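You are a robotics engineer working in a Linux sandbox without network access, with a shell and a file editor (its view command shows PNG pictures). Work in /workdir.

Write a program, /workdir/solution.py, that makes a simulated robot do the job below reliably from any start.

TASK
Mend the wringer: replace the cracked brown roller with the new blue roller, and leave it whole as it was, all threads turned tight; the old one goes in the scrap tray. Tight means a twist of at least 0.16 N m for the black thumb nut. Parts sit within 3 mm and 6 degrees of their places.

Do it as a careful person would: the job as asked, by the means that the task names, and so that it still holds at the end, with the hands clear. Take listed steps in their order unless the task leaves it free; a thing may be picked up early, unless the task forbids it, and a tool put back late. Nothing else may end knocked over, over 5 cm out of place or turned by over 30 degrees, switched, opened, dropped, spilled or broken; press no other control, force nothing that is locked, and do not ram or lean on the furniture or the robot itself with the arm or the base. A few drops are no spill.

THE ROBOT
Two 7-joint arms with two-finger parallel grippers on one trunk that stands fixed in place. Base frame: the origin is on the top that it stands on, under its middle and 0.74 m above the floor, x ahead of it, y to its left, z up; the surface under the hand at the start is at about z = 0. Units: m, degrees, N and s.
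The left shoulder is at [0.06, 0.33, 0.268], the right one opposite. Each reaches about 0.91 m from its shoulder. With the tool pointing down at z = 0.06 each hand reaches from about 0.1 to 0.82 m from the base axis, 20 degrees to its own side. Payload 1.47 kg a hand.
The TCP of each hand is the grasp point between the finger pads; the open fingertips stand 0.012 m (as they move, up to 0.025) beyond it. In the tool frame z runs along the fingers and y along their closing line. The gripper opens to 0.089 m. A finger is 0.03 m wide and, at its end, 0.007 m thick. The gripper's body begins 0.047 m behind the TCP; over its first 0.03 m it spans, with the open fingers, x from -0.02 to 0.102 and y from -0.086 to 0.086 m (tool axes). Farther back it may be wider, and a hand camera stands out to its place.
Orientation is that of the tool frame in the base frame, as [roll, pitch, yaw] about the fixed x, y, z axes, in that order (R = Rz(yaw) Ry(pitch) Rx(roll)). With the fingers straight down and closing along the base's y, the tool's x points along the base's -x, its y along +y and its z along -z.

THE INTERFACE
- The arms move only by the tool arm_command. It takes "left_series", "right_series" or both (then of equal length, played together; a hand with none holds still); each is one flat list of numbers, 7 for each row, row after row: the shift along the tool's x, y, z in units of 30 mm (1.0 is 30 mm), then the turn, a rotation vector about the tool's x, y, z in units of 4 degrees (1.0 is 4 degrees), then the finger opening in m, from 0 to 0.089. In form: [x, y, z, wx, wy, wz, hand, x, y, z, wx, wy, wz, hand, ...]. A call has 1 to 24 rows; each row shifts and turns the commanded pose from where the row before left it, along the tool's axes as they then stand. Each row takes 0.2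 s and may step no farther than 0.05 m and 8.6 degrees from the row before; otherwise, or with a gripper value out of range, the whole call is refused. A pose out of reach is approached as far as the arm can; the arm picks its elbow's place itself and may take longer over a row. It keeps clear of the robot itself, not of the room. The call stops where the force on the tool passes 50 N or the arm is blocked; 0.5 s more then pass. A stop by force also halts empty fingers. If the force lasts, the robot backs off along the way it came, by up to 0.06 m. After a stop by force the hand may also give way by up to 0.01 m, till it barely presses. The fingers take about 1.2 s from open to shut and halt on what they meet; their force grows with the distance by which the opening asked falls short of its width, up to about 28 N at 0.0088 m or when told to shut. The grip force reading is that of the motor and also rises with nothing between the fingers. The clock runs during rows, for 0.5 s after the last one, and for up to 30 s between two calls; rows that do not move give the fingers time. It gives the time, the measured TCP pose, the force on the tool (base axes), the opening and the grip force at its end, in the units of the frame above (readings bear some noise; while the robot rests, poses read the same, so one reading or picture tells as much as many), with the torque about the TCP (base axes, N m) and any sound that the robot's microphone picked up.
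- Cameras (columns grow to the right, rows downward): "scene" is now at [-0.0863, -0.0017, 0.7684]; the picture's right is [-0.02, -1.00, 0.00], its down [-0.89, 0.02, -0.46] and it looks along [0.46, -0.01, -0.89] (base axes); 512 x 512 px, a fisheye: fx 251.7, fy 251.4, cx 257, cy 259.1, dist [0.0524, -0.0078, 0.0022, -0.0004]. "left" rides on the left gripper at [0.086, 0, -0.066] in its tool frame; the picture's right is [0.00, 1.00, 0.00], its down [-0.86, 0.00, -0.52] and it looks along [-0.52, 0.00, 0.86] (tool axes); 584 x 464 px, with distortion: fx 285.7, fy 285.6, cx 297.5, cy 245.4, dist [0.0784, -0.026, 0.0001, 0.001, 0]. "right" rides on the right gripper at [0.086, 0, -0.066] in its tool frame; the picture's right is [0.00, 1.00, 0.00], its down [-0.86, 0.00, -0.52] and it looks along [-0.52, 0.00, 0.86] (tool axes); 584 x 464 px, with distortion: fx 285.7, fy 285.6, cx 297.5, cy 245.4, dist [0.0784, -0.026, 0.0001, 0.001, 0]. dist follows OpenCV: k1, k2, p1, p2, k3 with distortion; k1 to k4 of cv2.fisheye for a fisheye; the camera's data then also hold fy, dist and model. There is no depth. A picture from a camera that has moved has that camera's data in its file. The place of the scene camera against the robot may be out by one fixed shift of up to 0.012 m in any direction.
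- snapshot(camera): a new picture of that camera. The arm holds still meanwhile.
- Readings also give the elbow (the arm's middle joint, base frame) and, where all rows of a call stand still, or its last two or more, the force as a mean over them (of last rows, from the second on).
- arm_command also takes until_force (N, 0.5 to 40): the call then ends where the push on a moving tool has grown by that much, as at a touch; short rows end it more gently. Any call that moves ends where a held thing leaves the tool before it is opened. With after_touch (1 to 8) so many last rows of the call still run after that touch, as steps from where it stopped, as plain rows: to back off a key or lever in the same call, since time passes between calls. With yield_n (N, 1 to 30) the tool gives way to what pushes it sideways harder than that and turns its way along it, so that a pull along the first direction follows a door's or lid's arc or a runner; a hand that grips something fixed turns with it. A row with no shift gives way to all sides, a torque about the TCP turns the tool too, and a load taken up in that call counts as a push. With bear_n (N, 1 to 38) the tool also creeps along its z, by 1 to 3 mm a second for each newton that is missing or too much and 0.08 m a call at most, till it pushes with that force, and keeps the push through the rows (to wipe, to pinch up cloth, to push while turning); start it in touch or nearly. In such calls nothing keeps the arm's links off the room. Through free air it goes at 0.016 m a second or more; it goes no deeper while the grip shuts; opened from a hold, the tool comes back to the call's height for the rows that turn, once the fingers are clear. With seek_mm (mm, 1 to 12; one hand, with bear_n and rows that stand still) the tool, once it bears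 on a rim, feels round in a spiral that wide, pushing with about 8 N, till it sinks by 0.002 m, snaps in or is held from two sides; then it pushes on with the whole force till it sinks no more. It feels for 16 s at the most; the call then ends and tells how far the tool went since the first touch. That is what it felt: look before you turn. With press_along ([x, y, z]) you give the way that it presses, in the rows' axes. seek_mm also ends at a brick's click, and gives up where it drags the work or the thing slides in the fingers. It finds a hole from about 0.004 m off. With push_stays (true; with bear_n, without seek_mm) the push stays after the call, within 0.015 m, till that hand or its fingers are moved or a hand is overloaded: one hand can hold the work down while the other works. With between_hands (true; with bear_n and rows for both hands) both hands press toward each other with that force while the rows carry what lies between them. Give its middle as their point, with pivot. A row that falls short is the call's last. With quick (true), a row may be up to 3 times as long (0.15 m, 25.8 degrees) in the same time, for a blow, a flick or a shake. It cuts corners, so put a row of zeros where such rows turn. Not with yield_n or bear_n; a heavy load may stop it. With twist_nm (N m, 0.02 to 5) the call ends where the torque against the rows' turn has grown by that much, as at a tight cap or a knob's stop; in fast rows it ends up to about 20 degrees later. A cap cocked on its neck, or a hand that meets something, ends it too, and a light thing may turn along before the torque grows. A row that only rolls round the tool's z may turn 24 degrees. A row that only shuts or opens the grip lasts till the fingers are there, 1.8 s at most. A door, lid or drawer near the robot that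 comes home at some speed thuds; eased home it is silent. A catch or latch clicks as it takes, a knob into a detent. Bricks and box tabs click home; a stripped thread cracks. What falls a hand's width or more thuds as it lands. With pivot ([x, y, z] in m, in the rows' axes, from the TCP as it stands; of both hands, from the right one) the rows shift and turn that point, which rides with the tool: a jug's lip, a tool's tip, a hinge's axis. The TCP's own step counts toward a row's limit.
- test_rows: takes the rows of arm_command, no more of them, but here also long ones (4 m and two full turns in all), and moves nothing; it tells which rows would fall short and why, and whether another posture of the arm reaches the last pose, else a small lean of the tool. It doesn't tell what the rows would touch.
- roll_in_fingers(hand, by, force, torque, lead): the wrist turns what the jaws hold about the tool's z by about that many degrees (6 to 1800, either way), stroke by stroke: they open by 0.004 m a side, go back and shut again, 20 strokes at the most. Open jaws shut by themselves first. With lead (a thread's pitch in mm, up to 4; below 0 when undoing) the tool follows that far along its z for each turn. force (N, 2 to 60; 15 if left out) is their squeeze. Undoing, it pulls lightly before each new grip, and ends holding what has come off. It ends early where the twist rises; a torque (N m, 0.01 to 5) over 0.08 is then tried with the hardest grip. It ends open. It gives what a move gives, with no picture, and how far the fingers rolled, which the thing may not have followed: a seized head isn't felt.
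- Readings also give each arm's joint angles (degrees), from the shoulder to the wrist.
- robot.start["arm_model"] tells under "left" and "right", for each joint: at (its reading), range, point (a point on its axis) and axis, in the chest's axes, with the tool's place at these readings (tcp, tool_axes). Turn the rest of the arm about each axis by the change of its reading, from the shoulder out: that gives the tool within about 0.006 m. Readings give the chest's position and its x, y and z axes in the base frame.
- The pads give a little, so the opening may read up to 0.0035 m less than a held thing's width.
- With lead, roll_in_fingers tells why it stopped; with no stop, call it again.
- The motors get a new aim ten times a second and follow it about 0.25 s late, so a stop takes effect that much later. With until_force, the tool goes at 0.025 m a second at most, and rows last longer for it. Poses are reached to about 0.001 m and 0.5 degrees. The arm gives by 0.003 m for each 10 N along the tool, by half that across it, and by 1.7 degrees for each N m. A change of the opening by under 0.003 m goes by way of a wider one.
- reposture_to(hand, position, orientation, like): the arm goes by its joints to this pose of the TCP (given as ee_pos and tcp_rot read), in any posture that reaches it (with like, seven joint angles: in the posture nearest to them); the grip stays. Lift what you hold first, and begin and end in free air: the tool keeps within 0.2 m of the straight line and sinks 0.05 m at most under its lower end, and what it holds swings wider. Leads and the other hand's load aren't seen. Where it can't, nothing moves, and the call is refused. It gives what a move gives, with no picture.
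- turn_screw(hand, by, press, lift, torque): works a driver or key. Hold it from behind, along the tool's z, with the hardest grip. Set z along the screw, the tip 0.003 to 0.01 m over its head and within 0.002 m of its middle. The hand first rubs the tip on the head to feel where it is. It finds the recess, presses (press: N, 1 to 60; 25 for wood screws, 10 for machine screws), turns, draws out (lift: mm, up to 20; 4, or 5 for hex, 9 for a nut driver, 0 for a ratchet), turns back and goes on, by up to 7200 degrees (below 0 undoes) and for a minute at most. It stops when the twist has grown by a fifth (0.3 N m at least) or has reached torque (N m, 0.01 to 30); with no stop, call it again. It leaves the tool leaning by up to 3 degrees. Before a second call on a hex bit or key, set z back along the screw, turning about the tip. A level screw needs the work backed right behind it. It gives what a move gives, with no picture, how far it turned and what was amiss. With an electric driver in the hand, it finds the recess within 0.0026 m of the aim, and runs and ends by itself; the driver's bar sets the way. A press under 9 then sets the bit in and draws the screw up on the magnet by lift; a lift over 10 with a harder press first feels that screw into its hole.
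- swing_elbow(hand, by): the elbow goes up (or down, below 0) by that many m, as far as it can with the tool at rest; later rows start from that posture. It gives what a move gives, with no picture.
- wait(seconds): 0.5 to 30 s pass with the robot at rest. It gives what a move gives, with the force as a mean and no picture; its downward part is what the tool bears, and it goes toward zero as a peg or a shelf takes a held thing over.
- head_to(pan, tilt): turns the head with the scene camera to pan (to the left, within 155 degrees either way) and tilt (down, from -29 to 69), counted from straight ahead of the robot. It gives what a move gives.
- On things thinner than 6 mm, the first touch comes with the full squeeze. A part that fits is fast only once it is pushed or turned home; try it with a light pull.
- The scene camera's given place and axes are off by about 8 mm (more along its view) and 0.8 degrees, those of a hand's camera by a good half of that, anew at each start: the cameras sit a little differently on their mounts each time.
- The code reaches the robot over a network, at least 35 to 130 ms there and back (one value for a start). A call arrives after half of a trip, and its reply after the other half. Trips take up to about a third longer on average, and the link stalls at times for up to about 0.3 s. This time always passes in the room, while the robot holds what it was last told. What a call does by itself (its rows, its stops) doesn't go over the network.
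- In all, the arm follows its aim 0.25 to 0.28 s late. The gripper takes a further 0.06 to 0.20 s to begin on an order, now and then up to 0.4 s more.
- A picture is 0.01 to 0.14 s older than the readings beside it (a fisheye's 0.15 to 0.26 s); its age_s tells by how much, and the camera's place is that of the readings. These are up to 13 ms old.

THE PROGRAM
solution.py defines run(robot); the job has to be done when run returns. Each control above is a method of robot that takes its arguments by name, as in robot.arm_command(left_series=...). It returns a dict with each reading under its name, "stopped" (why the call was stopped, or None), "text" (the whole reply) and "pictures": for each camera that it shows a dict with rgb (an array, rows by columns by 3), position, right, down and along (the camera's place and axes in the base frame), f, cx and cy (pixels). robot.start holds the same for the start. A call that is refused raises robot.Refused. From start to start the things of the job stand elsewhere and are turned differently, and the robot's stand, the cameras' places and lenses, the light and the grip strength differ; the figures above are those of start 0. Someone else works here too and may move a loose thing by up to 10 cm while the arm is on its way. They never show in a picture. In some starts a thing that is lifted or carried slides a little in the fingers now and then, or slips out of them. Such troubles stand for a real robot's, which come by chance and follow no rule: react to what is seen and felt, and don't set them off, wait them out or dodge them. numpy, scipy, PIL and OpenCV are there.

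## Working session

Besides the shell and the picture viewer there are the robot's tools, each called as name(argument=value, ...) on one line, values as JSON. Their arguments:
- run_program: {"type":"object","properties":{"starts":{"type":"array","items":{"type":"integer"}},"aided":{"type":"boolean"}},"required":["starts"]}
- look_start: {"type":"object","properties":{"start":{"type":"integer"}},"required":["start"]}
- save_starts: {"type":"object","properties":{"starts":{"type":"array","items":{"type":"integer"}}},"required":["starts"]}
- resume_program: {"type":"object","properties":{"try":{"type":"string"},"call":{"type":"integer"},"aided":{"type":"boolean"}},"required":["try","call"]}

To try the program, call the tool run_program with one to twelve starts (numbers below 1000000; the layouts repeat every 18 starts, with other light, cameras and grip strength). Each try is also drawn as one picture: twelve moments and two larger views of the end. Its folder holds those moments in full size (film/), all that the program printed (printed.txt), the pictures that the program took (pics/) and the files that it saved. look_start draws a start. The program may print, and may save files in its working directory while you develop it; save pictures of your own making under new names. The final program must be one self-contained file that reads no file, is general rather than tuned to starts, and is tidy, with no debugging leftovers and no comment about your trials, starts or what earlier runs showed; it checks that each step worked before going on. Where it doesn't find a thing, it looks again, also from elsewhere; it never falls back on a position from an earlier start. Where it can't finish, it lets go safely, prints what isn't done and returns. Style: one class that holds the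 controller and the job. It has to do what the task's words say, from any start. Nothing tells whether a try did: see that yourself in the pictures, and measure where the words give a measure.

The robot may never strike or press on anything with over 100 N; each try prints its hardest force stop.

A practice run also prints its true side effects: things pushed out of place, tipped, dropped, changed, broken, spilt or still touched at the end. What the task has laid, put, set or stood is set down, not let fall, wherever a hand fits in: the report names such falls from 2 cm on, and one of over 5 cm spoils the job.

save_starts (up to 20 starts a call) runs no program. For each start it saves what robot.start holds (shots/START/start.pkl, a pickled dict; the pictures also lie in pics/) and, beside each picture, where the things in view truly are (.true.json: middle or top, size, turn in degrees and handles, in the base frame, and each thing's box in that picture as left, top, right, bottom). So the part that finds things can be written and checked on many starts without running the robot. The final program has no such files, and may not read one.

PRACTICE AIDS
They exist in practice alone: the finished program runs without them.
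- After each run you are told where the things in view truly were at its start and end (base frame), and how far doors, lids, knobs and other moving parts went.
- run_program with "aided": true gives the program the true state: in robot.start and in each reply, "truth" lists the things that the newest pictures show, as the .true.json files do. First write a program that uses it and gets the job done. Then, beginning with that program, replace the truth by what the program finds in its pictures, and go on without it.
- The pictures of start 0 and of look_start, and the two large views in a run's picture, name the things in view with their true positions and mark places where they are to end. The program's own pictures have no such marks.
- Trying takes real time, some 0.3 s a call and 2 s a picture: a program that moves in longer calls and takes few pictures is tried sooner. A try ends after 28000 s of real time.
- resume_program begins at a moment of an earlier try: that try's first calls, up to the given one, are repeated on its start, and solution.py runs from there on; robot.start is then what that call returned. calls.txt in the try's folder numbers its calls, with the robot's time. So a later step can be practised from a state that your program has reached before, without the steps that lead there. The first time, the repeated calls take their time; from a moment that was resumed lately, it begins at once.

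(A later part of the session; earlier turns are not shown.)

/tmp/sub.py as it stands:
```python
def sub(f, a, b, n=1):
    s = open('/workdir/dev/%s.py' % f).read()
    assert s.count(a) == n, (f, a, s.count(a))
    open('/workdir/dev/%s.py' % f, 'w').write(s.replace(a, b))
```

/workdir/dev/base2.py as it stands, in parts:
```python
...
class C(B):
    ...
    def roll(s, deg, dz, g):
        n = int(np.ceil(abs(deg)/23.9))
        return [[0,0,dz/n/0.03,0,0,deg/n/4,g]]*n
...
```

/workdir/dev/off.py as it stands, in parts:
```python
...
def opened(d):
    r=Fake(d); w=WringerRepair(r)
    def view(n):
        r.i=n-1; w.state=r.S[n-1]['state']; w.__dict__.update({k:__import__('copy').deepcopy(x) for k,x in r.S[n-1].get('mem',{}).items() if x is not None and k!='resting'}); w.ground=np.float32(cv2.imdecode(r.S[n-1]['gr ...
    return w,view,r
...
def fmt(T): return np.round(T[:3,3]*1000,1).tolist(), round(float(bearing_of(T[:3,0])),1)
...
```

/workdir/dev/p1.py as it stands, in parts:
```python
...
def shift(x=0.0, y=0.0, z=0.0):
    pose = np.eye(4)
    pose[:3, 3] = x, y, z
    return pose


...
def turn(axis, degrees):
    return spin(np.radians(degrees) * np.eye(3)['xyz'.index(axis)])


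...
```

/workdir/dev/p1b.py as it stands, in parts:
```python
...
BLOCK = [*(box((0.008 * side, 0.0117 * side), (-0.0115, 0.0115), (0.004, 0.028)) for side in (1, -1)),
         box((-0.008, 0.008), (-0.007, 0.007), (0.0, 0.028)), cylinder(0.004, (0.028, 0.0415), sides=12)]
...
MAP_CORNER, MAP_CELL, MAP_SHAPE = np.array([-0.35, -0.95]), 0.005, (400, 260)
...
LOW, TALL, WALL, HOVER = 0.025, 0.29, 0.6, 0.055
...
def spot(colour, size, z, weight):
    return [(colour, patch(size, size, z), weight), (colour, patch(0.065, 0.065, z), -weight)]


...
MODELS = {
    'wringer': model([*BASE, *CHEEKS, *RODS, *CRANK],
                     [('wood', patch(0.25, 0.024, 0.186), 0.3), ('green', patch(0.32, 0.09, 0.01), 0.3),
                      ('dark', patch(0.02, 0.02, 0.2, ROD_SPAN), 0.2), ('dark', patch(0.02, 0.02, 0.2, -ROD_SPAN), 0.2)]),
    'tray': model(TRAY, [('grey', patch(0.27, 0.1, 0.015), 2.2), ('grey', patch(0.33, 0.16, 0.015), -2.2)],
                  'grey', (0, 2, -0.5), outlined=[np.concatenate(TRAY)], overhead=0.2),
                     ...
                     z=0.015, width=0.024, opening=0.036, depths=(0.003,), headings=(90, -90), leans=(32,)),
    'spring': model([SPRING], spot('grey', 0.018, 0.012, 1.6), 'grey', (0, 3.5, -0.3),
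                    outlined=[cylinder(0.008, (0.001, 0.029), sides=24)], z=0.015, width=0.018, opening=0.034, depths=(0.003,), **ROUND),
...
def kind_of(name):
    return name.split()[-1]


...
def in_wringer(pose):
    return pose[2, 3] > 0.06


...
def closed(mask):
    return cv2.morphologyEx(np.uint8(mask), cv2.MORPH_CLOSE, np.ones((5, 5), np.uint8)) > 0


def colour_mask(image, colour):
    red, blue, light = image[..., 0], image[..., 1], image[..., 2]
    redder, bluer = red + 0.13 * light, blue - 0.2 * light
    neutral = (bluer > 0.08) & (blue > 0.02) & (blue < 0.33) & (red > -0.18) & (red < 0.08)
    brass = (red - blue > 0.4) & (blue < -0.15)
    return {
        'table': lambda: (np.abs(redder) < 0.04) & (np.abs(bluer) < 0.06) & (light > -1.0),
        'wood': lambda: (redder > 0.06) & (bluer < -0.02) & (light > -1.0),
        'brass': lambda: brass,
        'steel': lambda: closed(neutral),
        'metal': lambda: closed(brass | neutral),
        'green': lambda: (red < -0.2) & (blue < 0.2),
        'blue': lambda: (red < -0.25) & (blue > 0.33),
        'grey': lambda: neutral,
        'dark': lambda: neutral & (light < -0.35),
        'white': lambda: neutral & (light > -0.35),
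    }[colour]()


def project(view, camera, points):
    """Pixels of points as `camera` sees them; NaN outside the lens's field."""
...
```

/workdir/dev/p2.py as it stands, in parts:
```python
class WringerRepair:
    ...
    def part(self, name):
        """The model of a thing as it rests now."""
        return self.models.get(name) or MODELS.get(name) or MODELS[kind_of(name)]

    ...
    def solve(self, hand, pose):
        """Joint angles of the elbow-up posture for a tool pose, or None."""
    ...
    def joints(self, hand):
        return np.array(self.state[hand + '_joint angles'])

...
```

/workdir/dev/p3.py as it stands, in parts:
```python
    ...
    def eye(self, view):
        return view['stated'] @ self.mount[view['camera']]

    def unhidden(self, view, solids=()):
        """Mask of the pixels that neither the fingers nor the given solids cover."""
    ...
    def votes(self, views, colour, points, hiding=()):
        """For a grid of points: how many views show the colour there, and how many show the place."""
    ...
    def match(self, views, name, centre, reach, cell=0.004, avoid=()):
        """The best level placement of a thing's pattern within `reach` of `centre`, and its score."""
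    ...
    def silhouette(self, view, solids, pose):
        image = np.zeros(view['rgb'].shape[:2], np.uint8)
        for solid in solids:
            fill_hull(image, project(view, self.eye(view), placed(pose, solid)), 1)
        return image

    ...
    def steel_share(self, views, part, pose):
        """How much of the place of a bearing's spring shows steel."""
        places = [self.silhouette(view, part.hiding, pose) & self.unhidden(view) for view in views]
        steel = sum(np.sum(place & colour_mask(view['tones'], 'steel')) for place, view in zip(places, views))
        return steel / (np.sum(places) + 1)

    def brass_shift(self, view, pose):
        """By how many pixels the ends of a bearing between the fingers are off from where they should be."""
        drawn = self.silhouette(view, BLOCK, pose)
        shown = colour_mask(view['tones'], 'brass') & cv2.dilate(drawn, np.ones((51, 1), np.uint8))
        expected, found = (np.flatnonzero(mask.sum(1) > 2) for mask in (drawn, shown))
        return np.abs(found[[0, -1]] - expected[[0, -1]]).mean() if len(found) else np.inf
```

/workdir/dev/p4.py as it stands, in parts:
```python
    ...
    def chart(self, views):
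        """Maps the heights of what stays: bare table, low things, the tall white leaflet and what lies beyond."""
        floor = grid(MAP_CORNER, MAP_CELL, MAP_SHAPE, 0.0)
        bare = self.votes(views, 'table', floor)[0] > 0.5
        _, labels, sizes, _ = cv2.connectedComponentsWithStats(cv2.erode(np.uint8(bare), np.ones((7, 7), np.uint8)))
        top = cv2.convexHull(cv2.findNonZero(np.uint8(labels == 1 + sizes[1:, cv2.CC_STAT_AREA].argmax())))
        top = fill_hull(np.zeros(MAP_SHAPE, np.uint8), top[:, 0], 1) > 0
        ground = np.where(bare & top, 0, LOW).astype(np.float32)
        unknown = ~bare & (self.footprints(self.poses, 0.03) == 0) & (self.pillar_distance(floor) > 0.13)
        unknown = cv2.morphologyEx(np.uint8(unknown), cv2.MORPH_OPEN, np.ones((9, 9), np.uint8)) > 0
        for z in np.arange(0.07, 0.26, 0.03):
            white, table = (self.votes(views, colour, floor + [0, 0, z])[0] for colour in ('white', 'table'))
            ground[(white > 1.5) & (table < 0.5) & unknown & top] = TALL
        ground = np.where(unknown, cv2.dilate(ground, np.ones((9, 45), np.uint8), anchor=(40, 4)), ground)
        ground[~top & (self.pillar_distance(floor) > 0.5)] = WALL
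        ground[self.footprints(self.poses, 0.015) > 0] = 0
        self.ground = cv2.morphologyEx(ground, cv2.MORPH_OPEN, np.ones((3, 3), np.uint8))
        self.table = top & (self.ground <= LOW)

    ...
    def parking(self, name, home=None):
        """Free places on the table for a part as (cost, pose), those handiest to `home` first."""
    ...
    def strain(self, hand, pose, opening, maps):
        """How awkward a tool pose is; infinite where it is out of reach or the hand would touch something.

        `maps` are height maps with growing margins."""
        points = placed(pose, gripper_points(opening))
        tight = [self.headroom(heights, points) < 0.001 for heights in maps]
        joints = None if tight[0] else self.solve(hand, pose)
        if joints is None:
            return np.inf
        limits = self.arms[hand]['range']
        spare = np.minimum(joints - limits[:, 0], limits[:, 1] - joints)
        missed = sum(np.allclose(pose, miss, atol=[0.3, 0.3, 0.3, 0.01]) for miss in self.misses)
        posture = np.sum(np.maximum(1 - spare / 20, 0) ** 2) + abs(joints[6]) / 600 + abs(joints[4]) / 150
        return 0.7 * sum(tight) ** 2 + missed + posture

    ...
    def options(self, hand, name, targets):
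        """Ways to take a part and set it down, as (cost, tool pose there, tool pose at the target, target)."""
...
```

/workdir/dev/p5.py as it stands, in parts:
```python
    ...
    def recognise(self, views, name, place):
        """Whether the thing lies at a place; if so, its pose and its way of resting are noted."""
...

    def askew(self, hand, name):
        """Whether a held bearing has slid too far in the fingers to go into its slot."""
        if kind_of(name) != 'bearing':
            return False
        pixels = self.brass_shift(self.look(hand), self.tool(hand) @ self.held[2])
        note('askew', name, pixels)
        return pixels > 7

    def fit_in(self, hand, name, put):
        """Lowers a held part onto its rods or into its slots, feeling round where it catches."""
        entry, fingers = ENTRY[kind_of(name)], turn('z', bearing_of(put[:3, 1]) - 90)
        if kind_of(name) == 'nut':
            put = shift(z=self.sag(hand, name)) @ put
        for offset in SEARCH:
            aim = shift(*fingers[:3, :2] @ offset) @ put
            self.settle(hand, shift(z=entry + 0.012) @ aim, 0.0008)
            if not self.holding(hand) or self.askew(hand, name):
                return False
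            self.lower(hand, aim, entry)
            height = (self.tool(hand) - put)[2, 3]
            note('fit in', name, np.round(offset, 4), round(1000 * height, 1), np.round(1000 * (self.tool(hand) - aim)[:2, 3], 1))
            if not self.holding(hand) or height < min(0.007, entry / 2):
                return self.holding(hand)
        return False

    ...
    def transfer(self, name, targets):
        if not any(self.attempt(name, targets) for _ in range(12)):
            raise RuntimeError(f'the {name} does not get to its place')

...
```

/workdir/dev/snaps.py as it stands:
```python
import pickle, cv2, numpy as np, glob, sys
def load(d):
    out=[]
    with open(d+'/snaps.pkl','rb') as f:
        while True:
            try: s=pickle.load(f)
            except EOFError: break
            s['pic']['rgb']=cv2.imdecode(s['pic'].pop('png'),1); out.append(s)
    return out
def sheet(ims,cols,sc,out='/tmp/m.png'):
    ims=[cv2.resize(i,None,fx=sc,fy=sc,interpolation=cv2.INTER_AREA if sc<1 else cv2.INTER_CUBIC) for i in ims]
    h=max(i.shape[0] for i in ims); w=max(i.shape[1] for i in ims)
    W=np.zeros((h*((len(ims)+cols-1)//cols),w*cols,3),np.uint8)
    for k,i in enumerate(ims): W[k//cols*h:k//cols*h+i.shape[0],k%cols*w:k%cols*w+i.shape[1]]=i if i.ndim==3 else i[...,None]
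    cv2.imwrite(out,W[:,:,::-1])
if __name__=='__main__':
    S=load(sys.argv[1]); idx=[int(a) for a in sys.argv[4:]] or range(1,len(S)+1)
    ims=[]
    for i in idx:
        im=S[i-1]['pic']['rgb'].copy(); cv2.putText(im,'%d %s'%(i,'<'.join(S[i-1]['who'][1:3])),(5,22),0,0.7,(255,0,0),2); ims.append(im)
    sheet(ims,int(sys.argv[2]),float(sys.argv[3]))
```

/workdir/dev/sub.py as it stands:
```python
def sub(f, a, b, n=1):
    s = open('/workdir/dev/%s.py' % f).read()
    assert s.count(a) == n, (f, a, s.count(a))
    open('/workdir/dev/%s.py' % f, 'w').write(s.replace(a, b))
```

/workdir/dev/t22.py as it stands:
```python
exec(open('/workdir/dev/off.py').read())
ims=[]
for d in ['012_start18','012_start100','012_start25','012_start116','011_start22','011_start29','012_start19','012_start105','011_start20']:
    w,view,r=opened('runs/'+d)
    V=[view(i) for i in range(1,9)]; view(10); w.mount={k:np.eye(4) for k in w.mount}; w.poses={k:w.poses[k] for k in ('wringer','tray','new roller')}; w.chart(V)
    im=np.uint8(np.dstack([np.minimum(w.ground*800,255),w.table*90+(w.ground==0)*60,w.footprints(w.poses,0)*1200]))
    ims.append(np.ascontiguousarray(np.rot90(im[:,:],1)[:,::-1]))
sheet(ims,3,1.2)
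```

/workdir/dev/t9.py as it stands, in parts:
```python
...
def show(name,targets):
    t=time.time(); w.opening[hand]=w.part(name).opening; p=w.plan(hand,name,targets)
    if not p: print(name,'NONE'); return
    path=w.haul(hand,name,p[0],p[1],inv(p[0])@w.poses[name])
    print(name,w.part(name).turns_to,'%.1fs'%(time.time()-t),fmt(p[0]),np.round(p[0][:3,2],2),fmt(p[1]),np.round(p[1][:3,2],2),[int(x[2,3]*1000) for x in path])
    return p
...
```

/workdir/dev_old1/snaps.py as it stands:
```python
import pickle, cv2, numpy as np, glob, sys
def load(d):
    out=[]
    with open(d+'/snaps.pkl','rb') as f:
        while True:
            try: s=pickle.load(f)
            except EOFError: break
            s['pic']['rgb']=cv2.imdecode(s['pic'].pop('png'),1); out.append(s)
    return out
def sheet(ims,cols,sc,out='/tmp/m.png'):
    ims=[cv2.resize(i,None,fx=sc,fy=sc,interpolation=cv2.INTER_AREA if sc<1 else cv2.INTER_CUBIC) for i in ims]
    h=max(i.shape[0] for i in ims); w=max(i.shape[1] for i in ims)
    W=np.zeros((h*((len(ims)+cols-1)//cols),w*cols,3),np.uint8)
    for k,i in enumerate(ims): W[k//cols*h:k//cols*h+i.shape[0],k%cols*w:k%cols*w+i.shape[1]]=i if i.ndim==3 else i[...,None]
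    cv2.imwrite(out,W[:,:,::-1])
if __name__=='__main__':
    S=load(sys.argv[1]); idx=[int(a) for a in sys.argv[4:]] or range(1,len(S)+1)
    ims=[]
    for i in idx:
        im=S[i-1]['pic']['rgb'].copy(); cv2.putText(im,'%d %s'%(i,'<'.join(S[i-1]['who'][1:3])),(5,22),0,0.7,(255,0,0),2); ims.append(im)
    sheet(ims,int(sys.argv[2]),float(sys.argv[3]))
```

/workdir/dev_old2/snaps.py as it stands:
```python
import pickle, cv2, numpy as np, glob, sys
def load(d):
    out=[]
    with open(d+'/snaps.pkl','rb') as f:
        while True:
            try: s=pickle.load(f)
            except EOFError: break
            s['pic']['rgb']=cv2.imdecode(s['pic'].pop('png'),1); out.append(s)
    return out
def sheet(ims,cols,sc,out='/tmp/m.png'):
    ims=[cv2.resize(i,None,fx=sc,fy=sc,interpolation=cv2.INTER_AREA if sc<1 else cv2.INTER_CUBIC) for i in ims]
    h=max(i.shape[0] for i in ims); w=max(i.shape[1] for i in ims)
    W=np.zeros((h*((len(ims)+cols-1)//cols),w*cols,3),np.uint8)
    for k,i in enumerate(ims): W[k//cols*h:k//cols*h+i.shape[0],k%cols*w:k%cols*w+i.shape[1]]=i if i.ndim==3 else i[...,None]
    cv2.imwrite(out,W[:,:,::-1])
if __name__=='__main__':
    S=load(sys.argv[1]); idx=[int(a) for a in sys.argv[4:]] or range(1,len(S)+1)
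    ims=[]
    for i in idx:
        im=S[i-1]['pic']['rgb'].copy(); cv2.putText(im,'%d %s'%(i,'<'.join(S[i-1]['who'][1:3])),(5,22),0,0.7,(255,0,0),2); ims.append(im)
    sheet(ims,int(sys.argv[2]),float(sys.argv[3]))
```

```bash
cd /workdir && sed -n 905,949p runs/017_start23/log.txt | cut -c1-200 | grep -vE "true|blocked"; cat > dev/t26.py <<'EOF'
exec(open('/workdir/dev/off.py').read())
w,view,r=opened('/workdir/runs/017_start23')
print(w.arms['left']['range'])
n=[s['n'] for s in r.S if 'close_in' in s['who']][-1]
v=view(n); name='near bearing'; print(n,fmt(w.poses[name]),w.part(name).turns_to)
w.opening['left']=w.part(name).opening
for cost,pick,put,t in w.options('left',name,w.parking(name))[:14]:
    print(round(cost,2),fmt(put),np.round(put[:3,2],2),np.round(w.solve('left',put)),np.round(w.solve('left',pick)))
EOF
python3 dev/t26.py
```

```text
1529.0 l glide<travel<hover [0.5544, 0.3492, 0.0791] [-179.9, 0.0, 2.1] F [0.2, 0.4, -0.3] T [0.02, 0.0, -0.03] w 0.0884 0.2 [-14, 17, 12, 122, -6, 41, 4]  
1533.9 l glide<round_about<locate [0.5544, 0.3494, 0.0801] [-179.9, -0.5, -117.6] F [-0.3, 0.1, 0.1] T [0.0, -0.01, -0.02] w 0.0884 0.0 [-31, 19, 30, 122, -13, 42, -110]  
  snap 106 left look<round_about<locate<attempt
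1539.7 l glide<round_about<locate [0.5548, 0.3496, 0.0791] [-179.8, -0.2, 35.5] F [-0.4, -0.6, -0.1] T [-0.03, 0.0, 0.01] w 0.0884 0.0 [-7, 17, 5, 122, -3, 41, 35]  
1543.1 l glide<round_about<locate [0.5544, 0.3495, 0.079] [-179.9, -0.1, 121.7] F [-0.2, -0.4, -0.8] T [0.02, 0.01, 0.0] w 0.0884 0.0 [3, 17, -5, 122, 2, 41, 118]  
  snap 107 left look<round_about<locate<attempt
1548.2 l glide<round_about<locate [0.5549, 0.3478, 0.0816] [-179.9, -0.4, 2.4] F [0.4, 0.4, 0.6] T [0.02, 0.02, 0.02] w 0.0884 0.1 [-12, 17, 11, 122, -5, 41, 4]  
  snap 108 left look<round_about<locate<attempt
# match near bearing ([554.5, 348.8, 0.0], 0.0) 1.51
# recognise near bearing ([554.5, 348.8, 0.0], 0.0) [('edgewise bearing', ([554.5, 348.8, 0.0], -172.1), (0.87), (0.74)), ('lying bearing', ([554.2, 348.8, 0.0], -169.8), (0.73), (0.73))]
# steel near bearing 0.66
  test reachable<plan every row is in reach
# plan near bearing left True ([546.1, 347.6, 30.5], -172.1) [ 0.26  0.04 -0.97] ([534.4, 347.8, 28.0], 7.9) [ 0.86  0.12 -0.5 ]
1562.6 l glide<travel<close_in [0.5473, 0.3486, 0.0808] [179.9, 13.1, -152.0] F [0.4, -0.1, 0.1] T [0.0, 0.01, 0.0] w 0.0364 0.0 [-32, 13, 30, 134, -28, 26, -130]  
1564.0 l glide<travel<close_in [0.5457, 0.3489, 0.0854] [-179.8, 14.9, -172.0] F [-0.1, 0.3, -0.3] T [0.0, 0.03, -0.03] w 0.0364 0.1 [-40, 12, 36, 137, -22, 20, -157]  
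  snap 109 left look<close_in<attempt<transfer
# confirm near bearing ([552.5, 348.5, 0.0], -172.9) 0.85 2.0 0.8
1565.0 l settle<close_in<attempt [0.5458, 0.3475, 0.0852] [-179.8, 14.9, -172.0] F [-0.5, -0.1, 0.0] T [-0.01, 0.0, -0.01] w 0.0364 0.1 [-40, 12, 36, 137, -22, 20, -157]  
1567.8 l close_in<attempt<transfer [0.5459, 0.349, 0.0317] [179.7, 14.9, -172.2] F [-0.3, 0.0, 0.1] T [0.03, -0.02, 0.0] w 0.0364 0.1 [-31, 20, 24, 136, -38, 14, -144]  
1568.7 l settle<close_in<attempt [0.5459, 0.3485, 0.0302] [179.6, 14.9, -172.2] F [-0.4, 0.2, 0.3] T [0.04, -0.02, 0.0] w 0.0364 0.1 [-30, 20, 24, 136, -39, 13, -144]  
1569.5 l settle<close_in<attempt [0.5458, 0.3475, 0.0314] [179.6, 14.9, -172.2] F [-0.3, -0.3, 0.0] T [0.02, 0.01, 0.0] w 0.0364 0.0 [-30, 20, 24, 136, -39, 14, -144]  
1570.3 l settle<close_in<attempt [0.547, 0.3472, 0.0302] [179.6, 15.0, -172.2] F [0.0, -1.1, 0.7] T [-0.02, 0.04, -0.04] w 0.0364 0.1 [-30, 20, 24, 136, -39, 13, -143]  
1571.1 l settle<close_in<attempt [0.5455, 0.347, 0.0309] [179.6, 14.9, -171.7] F [0.5, 0.3, 0.1] T [0.01, 0.0, 0.0] w 0.0364 0.1 [-30, 20, 24, 136, -39, 14, -143]  
1572.3 l grip<squeeze<close_in [0.5458, 0.3471, 0.0304] [179.7, 15.0, -171.7] F [0.7, 0.5, 0.1] T [-0.05, -0.03, -0.01] w 0.0239 27.7 [-30, 20, 24, 136, -39, 13, -143]  
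1577.9 l carry<deliver<attempt [0.5418, 0.3473, 0.0557] [179.7, -15.9, -98.8] F [-0.4, 1.3, -1.2] T [0.01, -0.01, 0.01] w 0.0239 27.3 [-36, 24, 29, 121, 6, 43, -111]  
1583.3 l carry<deliver<attempt [0.5373, 0.3481, 0.0537] [179.5, -48.9, -18.6] F [0.6, 0.0, -0.9] T [0.0, 0.03, 0.04] w 0.0239 27.9 [-50, 19, 43, 138, 142, 19, -171]  
# set down near bearing 37.8 True
  test reachable<plan every row is in reach
1599.5 l carry<lay_aside<deliver [0.5771, 0.4722, 0.0498] [179.8, 15.1, 16.1] F [0.1, -0.4, -1.1] T [0.01, 0.01, 0.0] w 0.0239 27.9 [24, 51, -53, 92, 39, 74, -23]  
1600.4 l settle<set_down<lay_aside [0.5794, 0.4728, 0.0511] [179.8, 15.0, 16.1] F [0.0, -0.1, -0.5] T [0.04, -0.01, -0.03] w 0.0239 27.8 [24, 51, -53, 91, 39, 75, -23]  
1602.6 l set_down<lay_aside<deliver [0.5789, 0.4722, 0.032] [179.8, 15.0, 16.1] F [0.1, 0.0, -0.4] T [-0.01, 0.05, 0.01] w 0.0239 28.6 [24, 54, -53, 92, 41, 73, -24] ft hand): the force on the tool ch
# set down near bearing 1.6 True
1603.8 l grip<let_go<set_down [0.5777, 0.4724, 0.032] [179.8, 15.0, 16.3] F [-0.1, -0.6, -0.1] T [-0.03, 0.03, 0.01] w 0.0365 0.1 [24, 53, -53, 92, 41, 73, -24]  
1605.2 l let_go<set_down<lay_aside [0.5783, 0.4716, 0.0862] [179.8, 15.0, 16.3] F [-0.2, 0.3, 0.4] T [-0.01, 0.01, -0.01] w 0.0365 0.0 [25, 48, -55, 91, 37, 78, -22]  
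[[-175.  175.]
 [-116.  118.]
 [-175.  175.]
 [  -3.  181.]
 [-175.  175.]
 [ -95.  178.]
 [-175.  175.]]
109 ([554.5, 348.8, 0.0], -172.1) bearing
1.12 ([534.4, 347.8, 28.0], 7.9) [ 0.86  0.12 -0.5 ] [  3.  45.   0. 151.  10. -76.   3.] [  -3.   18.    0.  138.   -8.    9. -167.]
1.2 ([534.4, 387.8, 28.0], 7.9) [ 0.86  0.12 -0.5 ] [ -6.  45.   0. 151.   2. -76.   1.] [  -3.   18.    0.  138.   -8.    9. -167.]
1.24 ([574.4, 347.8, 28.0], 7.9) [ 0.86  0.12 -0.5 ] [  3.  45.   0. 144.  10. -69.   2.] [  -3.   18.    0.  138.   -8.    9. -167.]
1.25 ([534.4, 347.8, 28.0], 7.9) [ 0.86  0.12 -0.5 ] [  3.  45.   0. 151.  10. -76.   3.] [  -3.   18.    0.  138.   -8.    9. -167.]
1.25 ([534.4, 347.8, 28.0], 7.9) [ 0.86  0.12 -0.5 ] [  3.  45.   0. 151.  10. -76.   3.] [  -3.   18.    0.  138.   -8.    9. -167.]
1.26 ([574.4, 387.8, 28.0], 7.9) [ 0.86  0.12 -0.5 ] [ -5.  45.   0. 144.   3. -69.   0.] [  -3.   18.    0.  138.   -8.    9. -167.]
1.32 ([562.4, 319.7, 28.0], -142.1) [-0.68 -0.53 -0.5 ] [ -11.   74.    0.   43.   26.  117. -154.] [  -3.   18.    0.  138.   -8.    9. -167.]
1.36 ([562.4, 359.7, 28.0], -142.1) [-0.68 -0.53 -0.5 ] [ -15.   81.    0.   30.   24.  124. -154.] [  -3.   18.    0.  138.   -8.    9. -167.]
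1.37 ([574.4, 347.8, 28.0], 7.9) [ 0.86  0.12 -0.5 ] [  3.  45.   0. 144.  10. -69.   2.] [  -3.   18.    0.  138.   -8.    9. -167.]
1.37 ([574.4, 347.8, 28.0], 7.9) [ 0.86  0.12 -0.5 ] [  3.  45.   0. 144.  10. -69.   2.] [  -3.   18.    0.  138.   -8.    9. -167.]
1.37 ([534.4, 347.8, 28.0], 7.9) [ 0.86  0.12 -0.5 ] [  3.  45.   0. 151.  10. -76.   3.] [  -3.   18.    0.  138.   -8.    9. -167.]
1.37 ([534.4, 347.8, 28.0], 7.9) [ 0.86  0.12 -0.5 ] [  3.  45.   0. 151.  10. -76.   3.] [  -3.   18.    0.  138.   -8.    9. -167.]
1.49 ([562.4, 359.7, 28.0], -142.1) [-0.68 -0.53 -0.5 ] [ -15.   81.    0.   30.   24.  124. -154.] [  -3.   18.    0.  138.   -8.    9. -167.]
1.49 ([562.4, 359.7, 28.0], -142.1) [-0.68 -0.53 -0.5 ] [ -15.   81.    0.   30.   24.  124. -154.] [  -3.   18.    0.  138.   -8.    9. -167.]
```

```bash
cd /workdir && cp -r dev dev_old4 && cat > /tmp/e.py <<'EOF'
exec(open('/workdir/dev/sub.py').read())
sub('p3', '''        """By how many pixels the ends of a bearing between the fingers are off from where they should be."""
        drawn = self.silhouette(view, BLOCK, pose)
        shown = colour_mask(view['tones'], 'brass') & cv2.dilate(drawn, np.ones((51, 1), np.uint8))
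        expected, found = (np.flatnonzero(mask.sum(1) > 2) for mask in (drawn, shown))
        return np.abs(found[[0, -1]] - expected[[0, -1]]).mean() if len(found) else np.inf
''', '''        """By how many pixels the foot of a bearing between the fingers is off its place; None if it does not show."""
        drawn = self.silhouette(view, BLOCK[:2], pose)
        foot = np.flatnonzero(drawn.any(1))[0]
        brass = colour_mask(view['tones'], 'brass') & drawn.any(0)
        rows = np.flatnonzero(brass[foot - 25:foot + 28].sum(1) > 2)
        return abs(rows[0] - 29) if len(rows) else None
''')
EOF
python3 /tmp/e.py; cat > dev/t27.py <<'EOF'
exec(open('/workdir/dev/off.py').read())
for d in sorted(glob.glob('runs/01[4-9]_*')+glob.glob('runs/02*')):
    w,view,r=opened(d)
    out=[]
    for n in [s['n'] for s in r.S if 'askew' in s['who']]:
        v=view(n); pose=v['tool']@w.held[2]
        drawn = w.silhouette(v, BLOCK[:2], pose); foot = np.flatnonzero(drawn.any(1))[0]
        brass = colour_mask(v['tones'], 'brass') & drawn.any(0)
        rows = np.flatnonzero(brass[foot - 25:foot + 28].sum(1) > 2)
        t=[t for t in v['truth'] or [] if 'bearing' in t['name'] and t['centre'][2]>0.14]
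        out.append((int(rows[0]-25) if len(rows) else None, t[0]['tilt'] if t else None))
    print(d,out)
EOF
python3 dev/t27.py
```

```text
runs/014_start19 []
runs/015_start19 []
runs/016_start100 []
runs/017_start100 [(4, 0), (3, 0)]
runs/017_start18 [(5, 0), (4, 0)]
runs/017_start19 []
runs/017_start20 [(3, 0), (2, 0)]
runs/017_start22 [(3, 0), (2, 0)]
runs/017_start23 [(6, 0), (6, 0), (5, 0), (6, 0), (5, 0), (5, 0), (6, 0), (5, 0)]
runs/017_start25 [(3, 0)]
runs/017_start27 [(2, 1), (3, 0)]
runs/017_start29 [(2, 0), (3, 0), (3, 1)]
runs/017_start3 [(3, 0), (2, 0), (2, 0)]
runs/017_start30 []
runs/017_start32 [(2, 0), (2, 0)]
```

```bash
cd /workdir && cat > /tmp/e.py <<'EOF'
exec(open('/workdir/dev/sub.py').read())
sub('p5', '''    def askew(self, hand, name):''', '''    def askew(self, hand, name, has_caught):''')
sub('p5', '''        return pixels > 7
''', '''        return has_caught if pixels is None else pixels > 8
''')
sub('p5', "self.askew(hand, name):", "self.askew(hand, name, offset.any()):")
sub('p4', '''        for z in np.arange(0.07, 0.26, 0.03):
            white, table = (self.votes(views, colour, floor + [0, 0, z])[0] for colour in ('white', 'table'))
            ground[(white > 1.5) & (table < 0.5) & unknown & top] = TALL
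        ground = np.where(unknown, cv2.dilate(ground, np.ones((9, 45), np.uint8), anchor=(40, 4)), ground)
''', '''        leaflet = np.zeros(MAP_SHAPE, np.uint8)
        for z in np.arange(0.07, 0.26, 0.03):
            white, table = (self.votes(views, colour, floor + [0, 0, z])[0] for colour in ('white', 'table'))
            leaflet[(white > 1.5) & (table < 0.5) & unknown & top] = 1
        leaflet = cv2.dilate(leaflet, np.ones((9, 45), np.uint8), anchor=(40, 4)) & unknown
        ground[leaflet > 0] = TALL / 2
        ground[leaflet & np.roll(leaflet, 8, axis=1) > 0] = TALL
''')
sub('p4', '''abs(joints[6]) / 600 + abs(joints[4]) / 150
        return 0.7 * sum(tight) ** 2 + missed + posture''', '''abs(joints[6]) / 600 + abs(joints[4]) / 150
        return 0.7 * sum(tight) ** 2 + missed + posture + max(15 - joints[5], 0) / 30''')
sub('p5', "for _ in range(12)):\n            raise RuntimeError(f'the {name} does not get to its place')", "for _ in range(20)):\n            raise RuntimeError(f'the {name} does not get to its place')")
EOF
python3 /tmp/e.py; sed -i "s/for d in \[.*\]:/for d in ['017_start19','017_start30','017_start18','017_start25','017_start20','017_start22','017_start29','017_start23','017_start27']:/" dev/t22.py; python3 dev/t22.py; cat > dev/t28.py <<'EOF'
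exec(open('/workdir/dev/off.py').read())
for d in ('19','30'):
    w,view,r=opened('/workdir/runs/017_start'+d)
    n=[s['n'] for s in r.S if 'mend' in s['who'] or len(s['who'])>2][-1]
    V=[view(i) for i in range(1,9)]; view(10); w.mount={k:np.eye(4) for k in w.mount}; w.poses={k:w.poses[k] for k in ('wringer','tray','new roller')}; w.chart(V); g=w.ground
    view(len(r.S)); w.ground=g; name='near bearing'; print(d,n,{k:fmt(p) for k,p in w.poses.items()})
    w.opening['left']=w.part(name).opening
    for cost,pick,put,t in w.options('left',name,w.parking(name))[:3]:
        print(round(cost,2),fmt(pick),np.round(pick[:3,2],2),fmt(put),np.round(w.solve('left',pick)))
EOF
python3 dev/t28.py
```

```text
19 21 {'wringer': ([195.0, 320.0, 0.0], -90.0), 'tray': ([266.2, -24.5, 0.0], 177.0), 'new roller': ([56.2, 509.5, 0.0], 114.0), 'far bearing': ([350.5, 90.6, 0.0], -120.0), 'bar': ([451.3, 108.7, 0.0], -60.0), 'near nut': ([51.3, 690.3, 0.0], -164.0), 'near bearing': ([195.0, 425.0, 108.0], -90.0), 'far nut': ([332.5, 168.8, 0.0], 100.0), 'old roller': ([195.0, 320.0, 82.0], -90.0)}
2.58 ([206.7, 425.0, 141.7], 180.0) [-0.53  0.   -0.85] ([241.7, 790.0, 33.7], 180.0) [-19. -26.   0. 157. -10.  80. 165.]
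2.6 ([206.7, 425.0, 141.7], 180.0) [-0.53  0.   -0.85] ([201.7, 790.0, 33.7], 180.0) [-19. -26.   0. 157. -10.  80. 165.]
2.63 ([206.7, 425.0, 141.7], 180.0) [-0.53  0.   -0.85] ([161.7, 790.0, 33.7], 180.0) [-19. -26.   0. 157. -10.  80. 165.]
30 21 {'wringer': ([195.0, 320.1, 0.0], -90.0), 'tray': ([271.2, -30.4, 0.0], 177.0), 'new roller': ([61.2, 629.6, 0.0], 90.0), 'bar': ([149.9, 830.8, 0.0], -0.0), 'near bearing': ([195.0, 425.1, 108.0], -90.0), 'old roller': ([195.0, 320.1, 82.0], -90.0), 'near nut': ([-50.3, 609.5, 0.0], -164.1), 'far bearing': ([350.4, 89.8, 0.0], -90.0), 'far nut': ([329.6, 170.5, 0.0], 100.5)}
2.68 ([206.7, 425.1, 141.7], 180.0) [-0.53  0.   -0.85] ([350.0, 238.3, 33.7], 90.0) [-19. -26.   0. 157. -10.  80. 165.]
2.79 ([206.7, 425.1, 141.7], 180.0) [-0.53  0.   -0.85] ([-44.2, 720.1, 33.7], -120.0) [-19. -26.   0. 157. -10.  80. 165.]
2.79 ([206.7, 425.1, 141.7], 180.0) [-0.53  0.   -0.85] ([-39.9, 715.8, 33.7], -150.0) [-19. -26.   0. 157. -10.  80. 165.]
```

View /tmp/m.png

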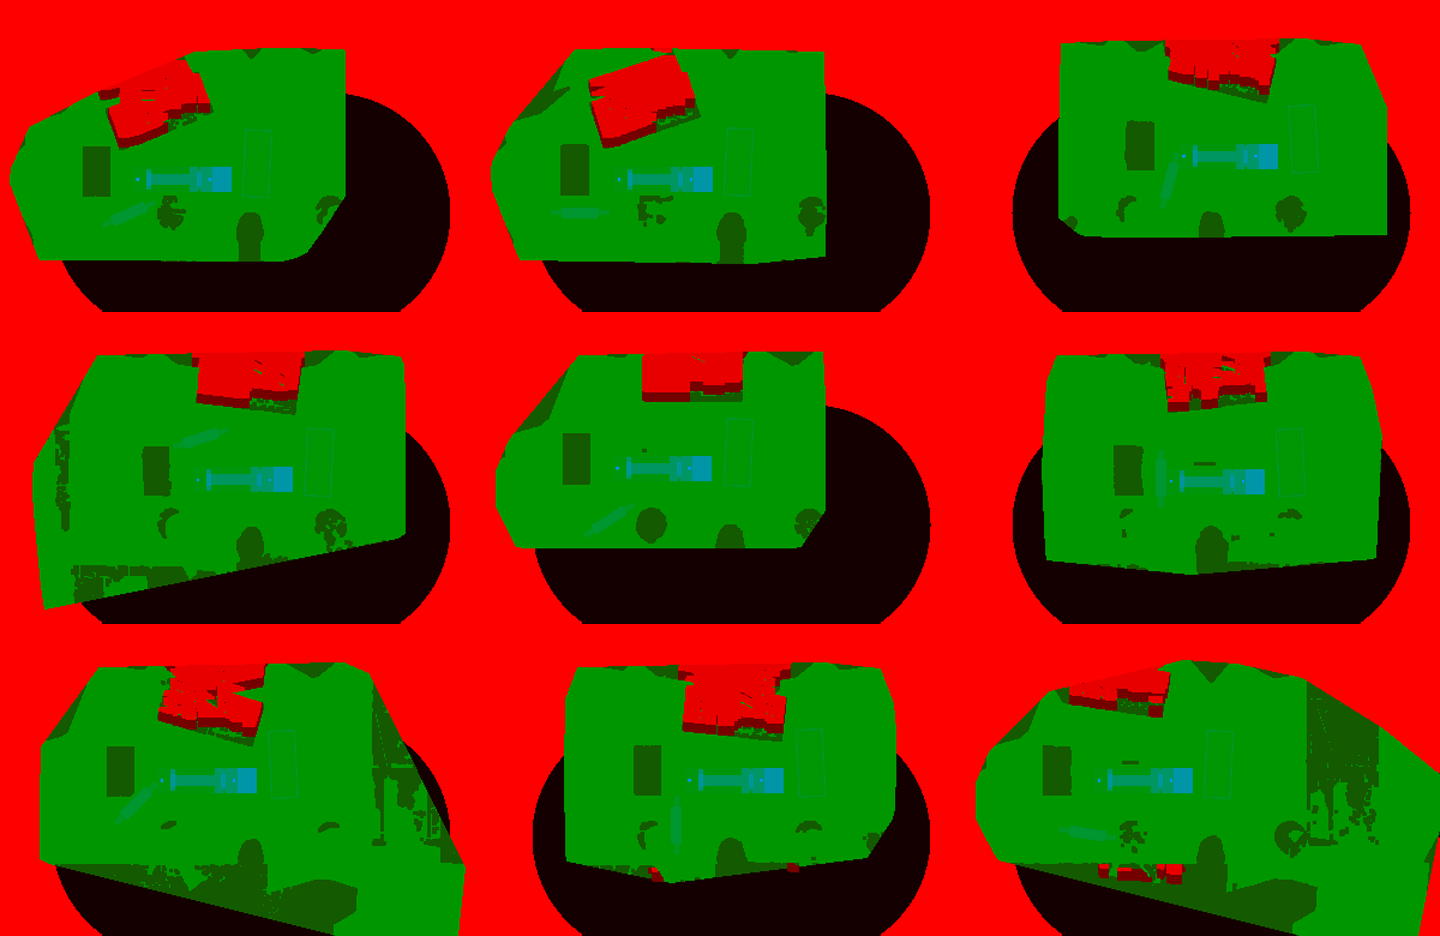

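```bash
cd /workdir && cat > dev/t29.py <<'EOF'
exec(open('/workdir/dev/off.py').read())
for d in sorted(glob.glob('runs/017_*')):
    w,view,r=opened(d); nuts=[];sp=[]
    for s in r.S:
        if 'locate' not in s['who']: continue
        v=view(s['n'])
        if v['tool'][2,3]>0.13: continue
        for name,pose in w.poses.items():
            if np.linalg.norm((pose-v['tool'])[:2,3])<0.03 and not in_wringer(pose):
                t=[t for t in v['truth'] if 'centre' in t and np.linalg.norm(np.array(t['centre'][:2])-pose[:2,3])<0.004 and t['tilt']<5]
                if not t: continue
                L=v['tones'][...,2]
                if kind_of(name)=='nut': m=(w.silhouette(v,MODELS['nut'].solids,pose)&w.unhidden(v))>0; nuts.append([np.mean(L[m]<x) for x in (-0.35,-0.7,-1.0,-1.3)])
                if kind_of(name)=='bearing': m=(w.silhouette(v,MODELS['bearing'].hiding,pose)&w.unhidden(v))>0; sp.append([np.mean(L[m]<x) for x in (-0.35,-0.7,-1.0,-1.3)])
    if nuts: print(d,len(nuts),np.round(np.mean(nuts,0),2),np.round(np.min(nuts,0),2),len(sp),np.round(np.mean(sp,0),2),np.round(np.max(sp,0),2))
EOF
python3 dev/t29.py 2>&1 | grep -v Warn
```

```text
runs/017_start100 5 [0.99 0.97 0.82 0.7 ] [0.96 0.92 0.57 0.21] 3 [0.7  0.28 0.14 0.09] [0.75 0.34 0.16 0.12]
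runs/017_start18 4 [0.99 0.97 0.84 0.57] [0.98 0.95 0.53 0.28] 4 [0.72 0.42 0.22 0.12] [0.8  0.59 0.39 0.21]
runs/017_start20 5 [1.   0.96 0.76 0.68] [0.99 0.83 0.42 0.25] 5 [0.67 0.3  0.16 0.11] [0.76 0.36 0.2  0.15]
runs/017_start22 4 [0.99 0.96 0.82 0.64] [0.99 0.93 0.46 0.25] 5 [0.57 0.24 0.11 0.07] [0.74 0.37 0.17 0.12]
Traceback (most recent call last):
  File "/workdir/dev/t29.py", line 7, in <module>
    if v['tool'][2,3]>0.13: continue
       ~~~~~~~~~^^^^^
TypeError: 'NoneType' object is not subscriptable
```

```bash
cd /workdir && cat > /tmp/e.py <<'EOF'
exec(open('/workdir/dev/sub.py').read())
sub('p1b', "'steel': lambda: closed(neutral),", "'steel': lambda: closed(neutral & (light > -0.8)),")
sub('p1b', "'dark': lambda: neutral & (light < -0.35),", "'dark': lambda: neutral & (light < -0.6),")
sub('p1b', "spot('grey', 0.018, 0.012, 1.6), 'grey', (0, 3.5, -0.3),", "spot('steel', 0.018, 0.012, 1.6), 'steel', (0, 3.5, -0.3),")
EOF
python3 /tmp/e.py; cat > dev/t30.py <<'EOF'
exec(open('/workdir/dev/off.py').read())
w,view,r=opened('/workdir/runs/017_start25')
def fresh(ns):
    V=[view(n) for n in ns]; w.poses['near spring']=shift(0.386,0.083); return V
for ns in ((87,88,89),(90,91,92)):
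    V=fresh(ns)
    for nm in ('near spring','near nut'):
        V=fresh(ns)
        pl,sc=w.match(V,nm,np.array([0.386,0.083,0]),0.11,0.002); print(nm,fmt(pl),sc); print(w.recognise(V,nm,pl))
    V=fresh(ns); print('cross'); print(w.recognise(V,'near spring',shift(0.469,0.128))); V=fresh(ns); print(w.recognise(V,'near nut',shift(0.362,0.009)))
for d in sorted(glob.glob('runs/017_*')):
    w,view,r=opened(d); out=[]
    S=[s for s in r.S if 'round_about' in s['who'] and s['camera']!='scene']
    for i in range(0,len(S),3):
        V=[view(s['n']) for s in S[i:i+3]]
        for name,pose in w.poses.items():
            if kind_of(name)=='bearing' and np.linalg.norm((pose-V[-1]['tool'])[:2,3])<0.03 and w.part(name) is MODELS['bearing'] and V[-1]['tool'][2,3]<pose[2,3]+0.16:
                t=[t for t in V[-1]['truth'] if 'centre' in t and np.linalg.norm(np.array(t['centre'][:2])-pose[:2,3])<0.004 and t['tilt']<5]
                if t: out.append(round(float(w.steel_share(V,MODELS['bearing'],pose)),2))
    print(d,out)
EOF
python3 dev/t30.py 2>&1 | grep -v Warn
```

```text
near spring ([356.0, -1.0, 0.0], 0.0) 0.5747244656085968
# recognise near spring ([356.0, -1.0, 0.0], 0.0) [('lying spring', ([361.0, 0.1, 0.0], 86.0), (0.28), (0.37)), ('spring', ([360.8, 0.3, 0.0], 0.0), (0.23), (0.35))]
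False
near nut ([476.0, 129.0, 0.0], 0.0) 1.1071302592754364
# recognise near nut ([476.0, 129.0, 0.0], 0.0) [('lying nut', ([472.6, 128.5, 0.0], -3.6), (0.78), (0.75)), ('nut', ([476.6, 129.2, 0.0], 119.3), (0.52), (0.61))]
True
cross
# recognise near spring ([469.0, 128.0, 0.0], 0.0) [('spring', ([470.4, 127.2, 0.0], 0.0), (0.39), (0.01)), ('lying spring', ([470.6, 131.6, 0.0], 67.5), (0.34), (0.02))]
False
# recognise near nut ([362.0, 9.0, 0.0], 0.0) [('lying nut', ([369.7, 6.8, 0.0], -83.6), (0.3), (0.19)), ('upturned nut', ([366.8, 7.1, 0.0], 119.3), (0.27), (0.18))]
False
near spring ([374.0, -19.0, 0.0], 0.0) 0.34918396919965744
# recognise near spring ([374.0, -19.0, 0.0], 0.0) [('lying spring', ([367.9, -2.5, 0.0], 5.1), (0.5), (0.31)), ('spring', ([376.5, -5.4, 0.0], 0.0), (0.48), (0.21))]
False
near nut ([468.0, 129.0, 0.0], 0.0) 0.7713196724653244
# recognise near nut ([468.0, 129.0, 0.0], 0.0) [('lying nut', ([471.8, 128.7, 0.0], -5.1), (0.89), (0.58)), ('nut', ([471.5, 127.3, 0.0], 119.3), (0.68), (0.41))]
True
cross
# recognise near spring ([469.0, 128.0, 0.0], 0.0) [('spring', ([469.6, 128.8, 0.0], 0.0), (0.68), (0.03)), ('lying spring', ([470.8, 128.8, 0.0], 64.0), (0.54), (0.04))]
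False
# recognise near nut ([362.0, 9.0, 0.0], 0.0) [('lying nut', ([369.0, 7.0, 0.0], 60.4), (0.4), (0.16)), ('upturned nut', ([363.8, 6.3, 0.0], 119.3), (0.37), (0.16))]
False
runs/017_start100 [0.75]
runs/017_start18 [0.51]
runs/017_start19 []
runs/017_start20 [0.61, 0.72]
runs/017_start22 [0.66]
runs/017_start23 [0.53, 0.54, 0.52]
runs/017_start25 []
runs/017_start27 [0.75, 0.73]
runs/017_start29 [0.65]
runs/017_start3 [0.7]
runs/017_start30 []
runs/017_start32 [0.68, 0.77]
```

```bash
cd /workdir && cat > dev/t31.py <<'EOF'
exec(open('/workdir/dev/off.py').read())
w,view,r=opened('/workdir/runs/017_start25')
ims=[]
ns=[87,88,89,92]
later=[s['n'] for s in r.S if s['n']>92 and s['camera']=='left' and np.linalg.norm(np.array(s['state']['left_ee_pos'])-[0.362,0.009,0.05])<0.1]
print(later); ns+=later[:2]
rows=[[],[],[]]
for n in ns:
    v=view(n); pose=shift(0.362,0.009)@turn('z',85)
    c=project(v,w.eye(v),np.array([0.362,0.009,0.009])); 
    def crop(im): return cv2.resize(cv2.getRectSubPix(im,(110,110),tuple(c)),None,fx=2.4,fy=2.4,interpolation=cv2.INTER_CUBIC)
    rows[0].append(crop(v['rgb']))
    rows[1].append(crop(np.dstack([colour_mask(v['tones'],'brass')*255,colour_mask(v['tones'],'steel')*255,colour_mask(v['tones'],'grey')*255]).astype(np.uint8)))
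    g=np.uint8(np.clip(v['tones']@np.float32((0,3.5,-0.3))*150+60,0,255)); rows[2].append(crop(np.dstack([g]*3)))
sheet(sum(rows,[]),len(ns),1)
EOF
python3 dev/t31.py
```

```text
[93, 108, 109, 110, 111, 122, 135, 136, 137, 142, 143]
```

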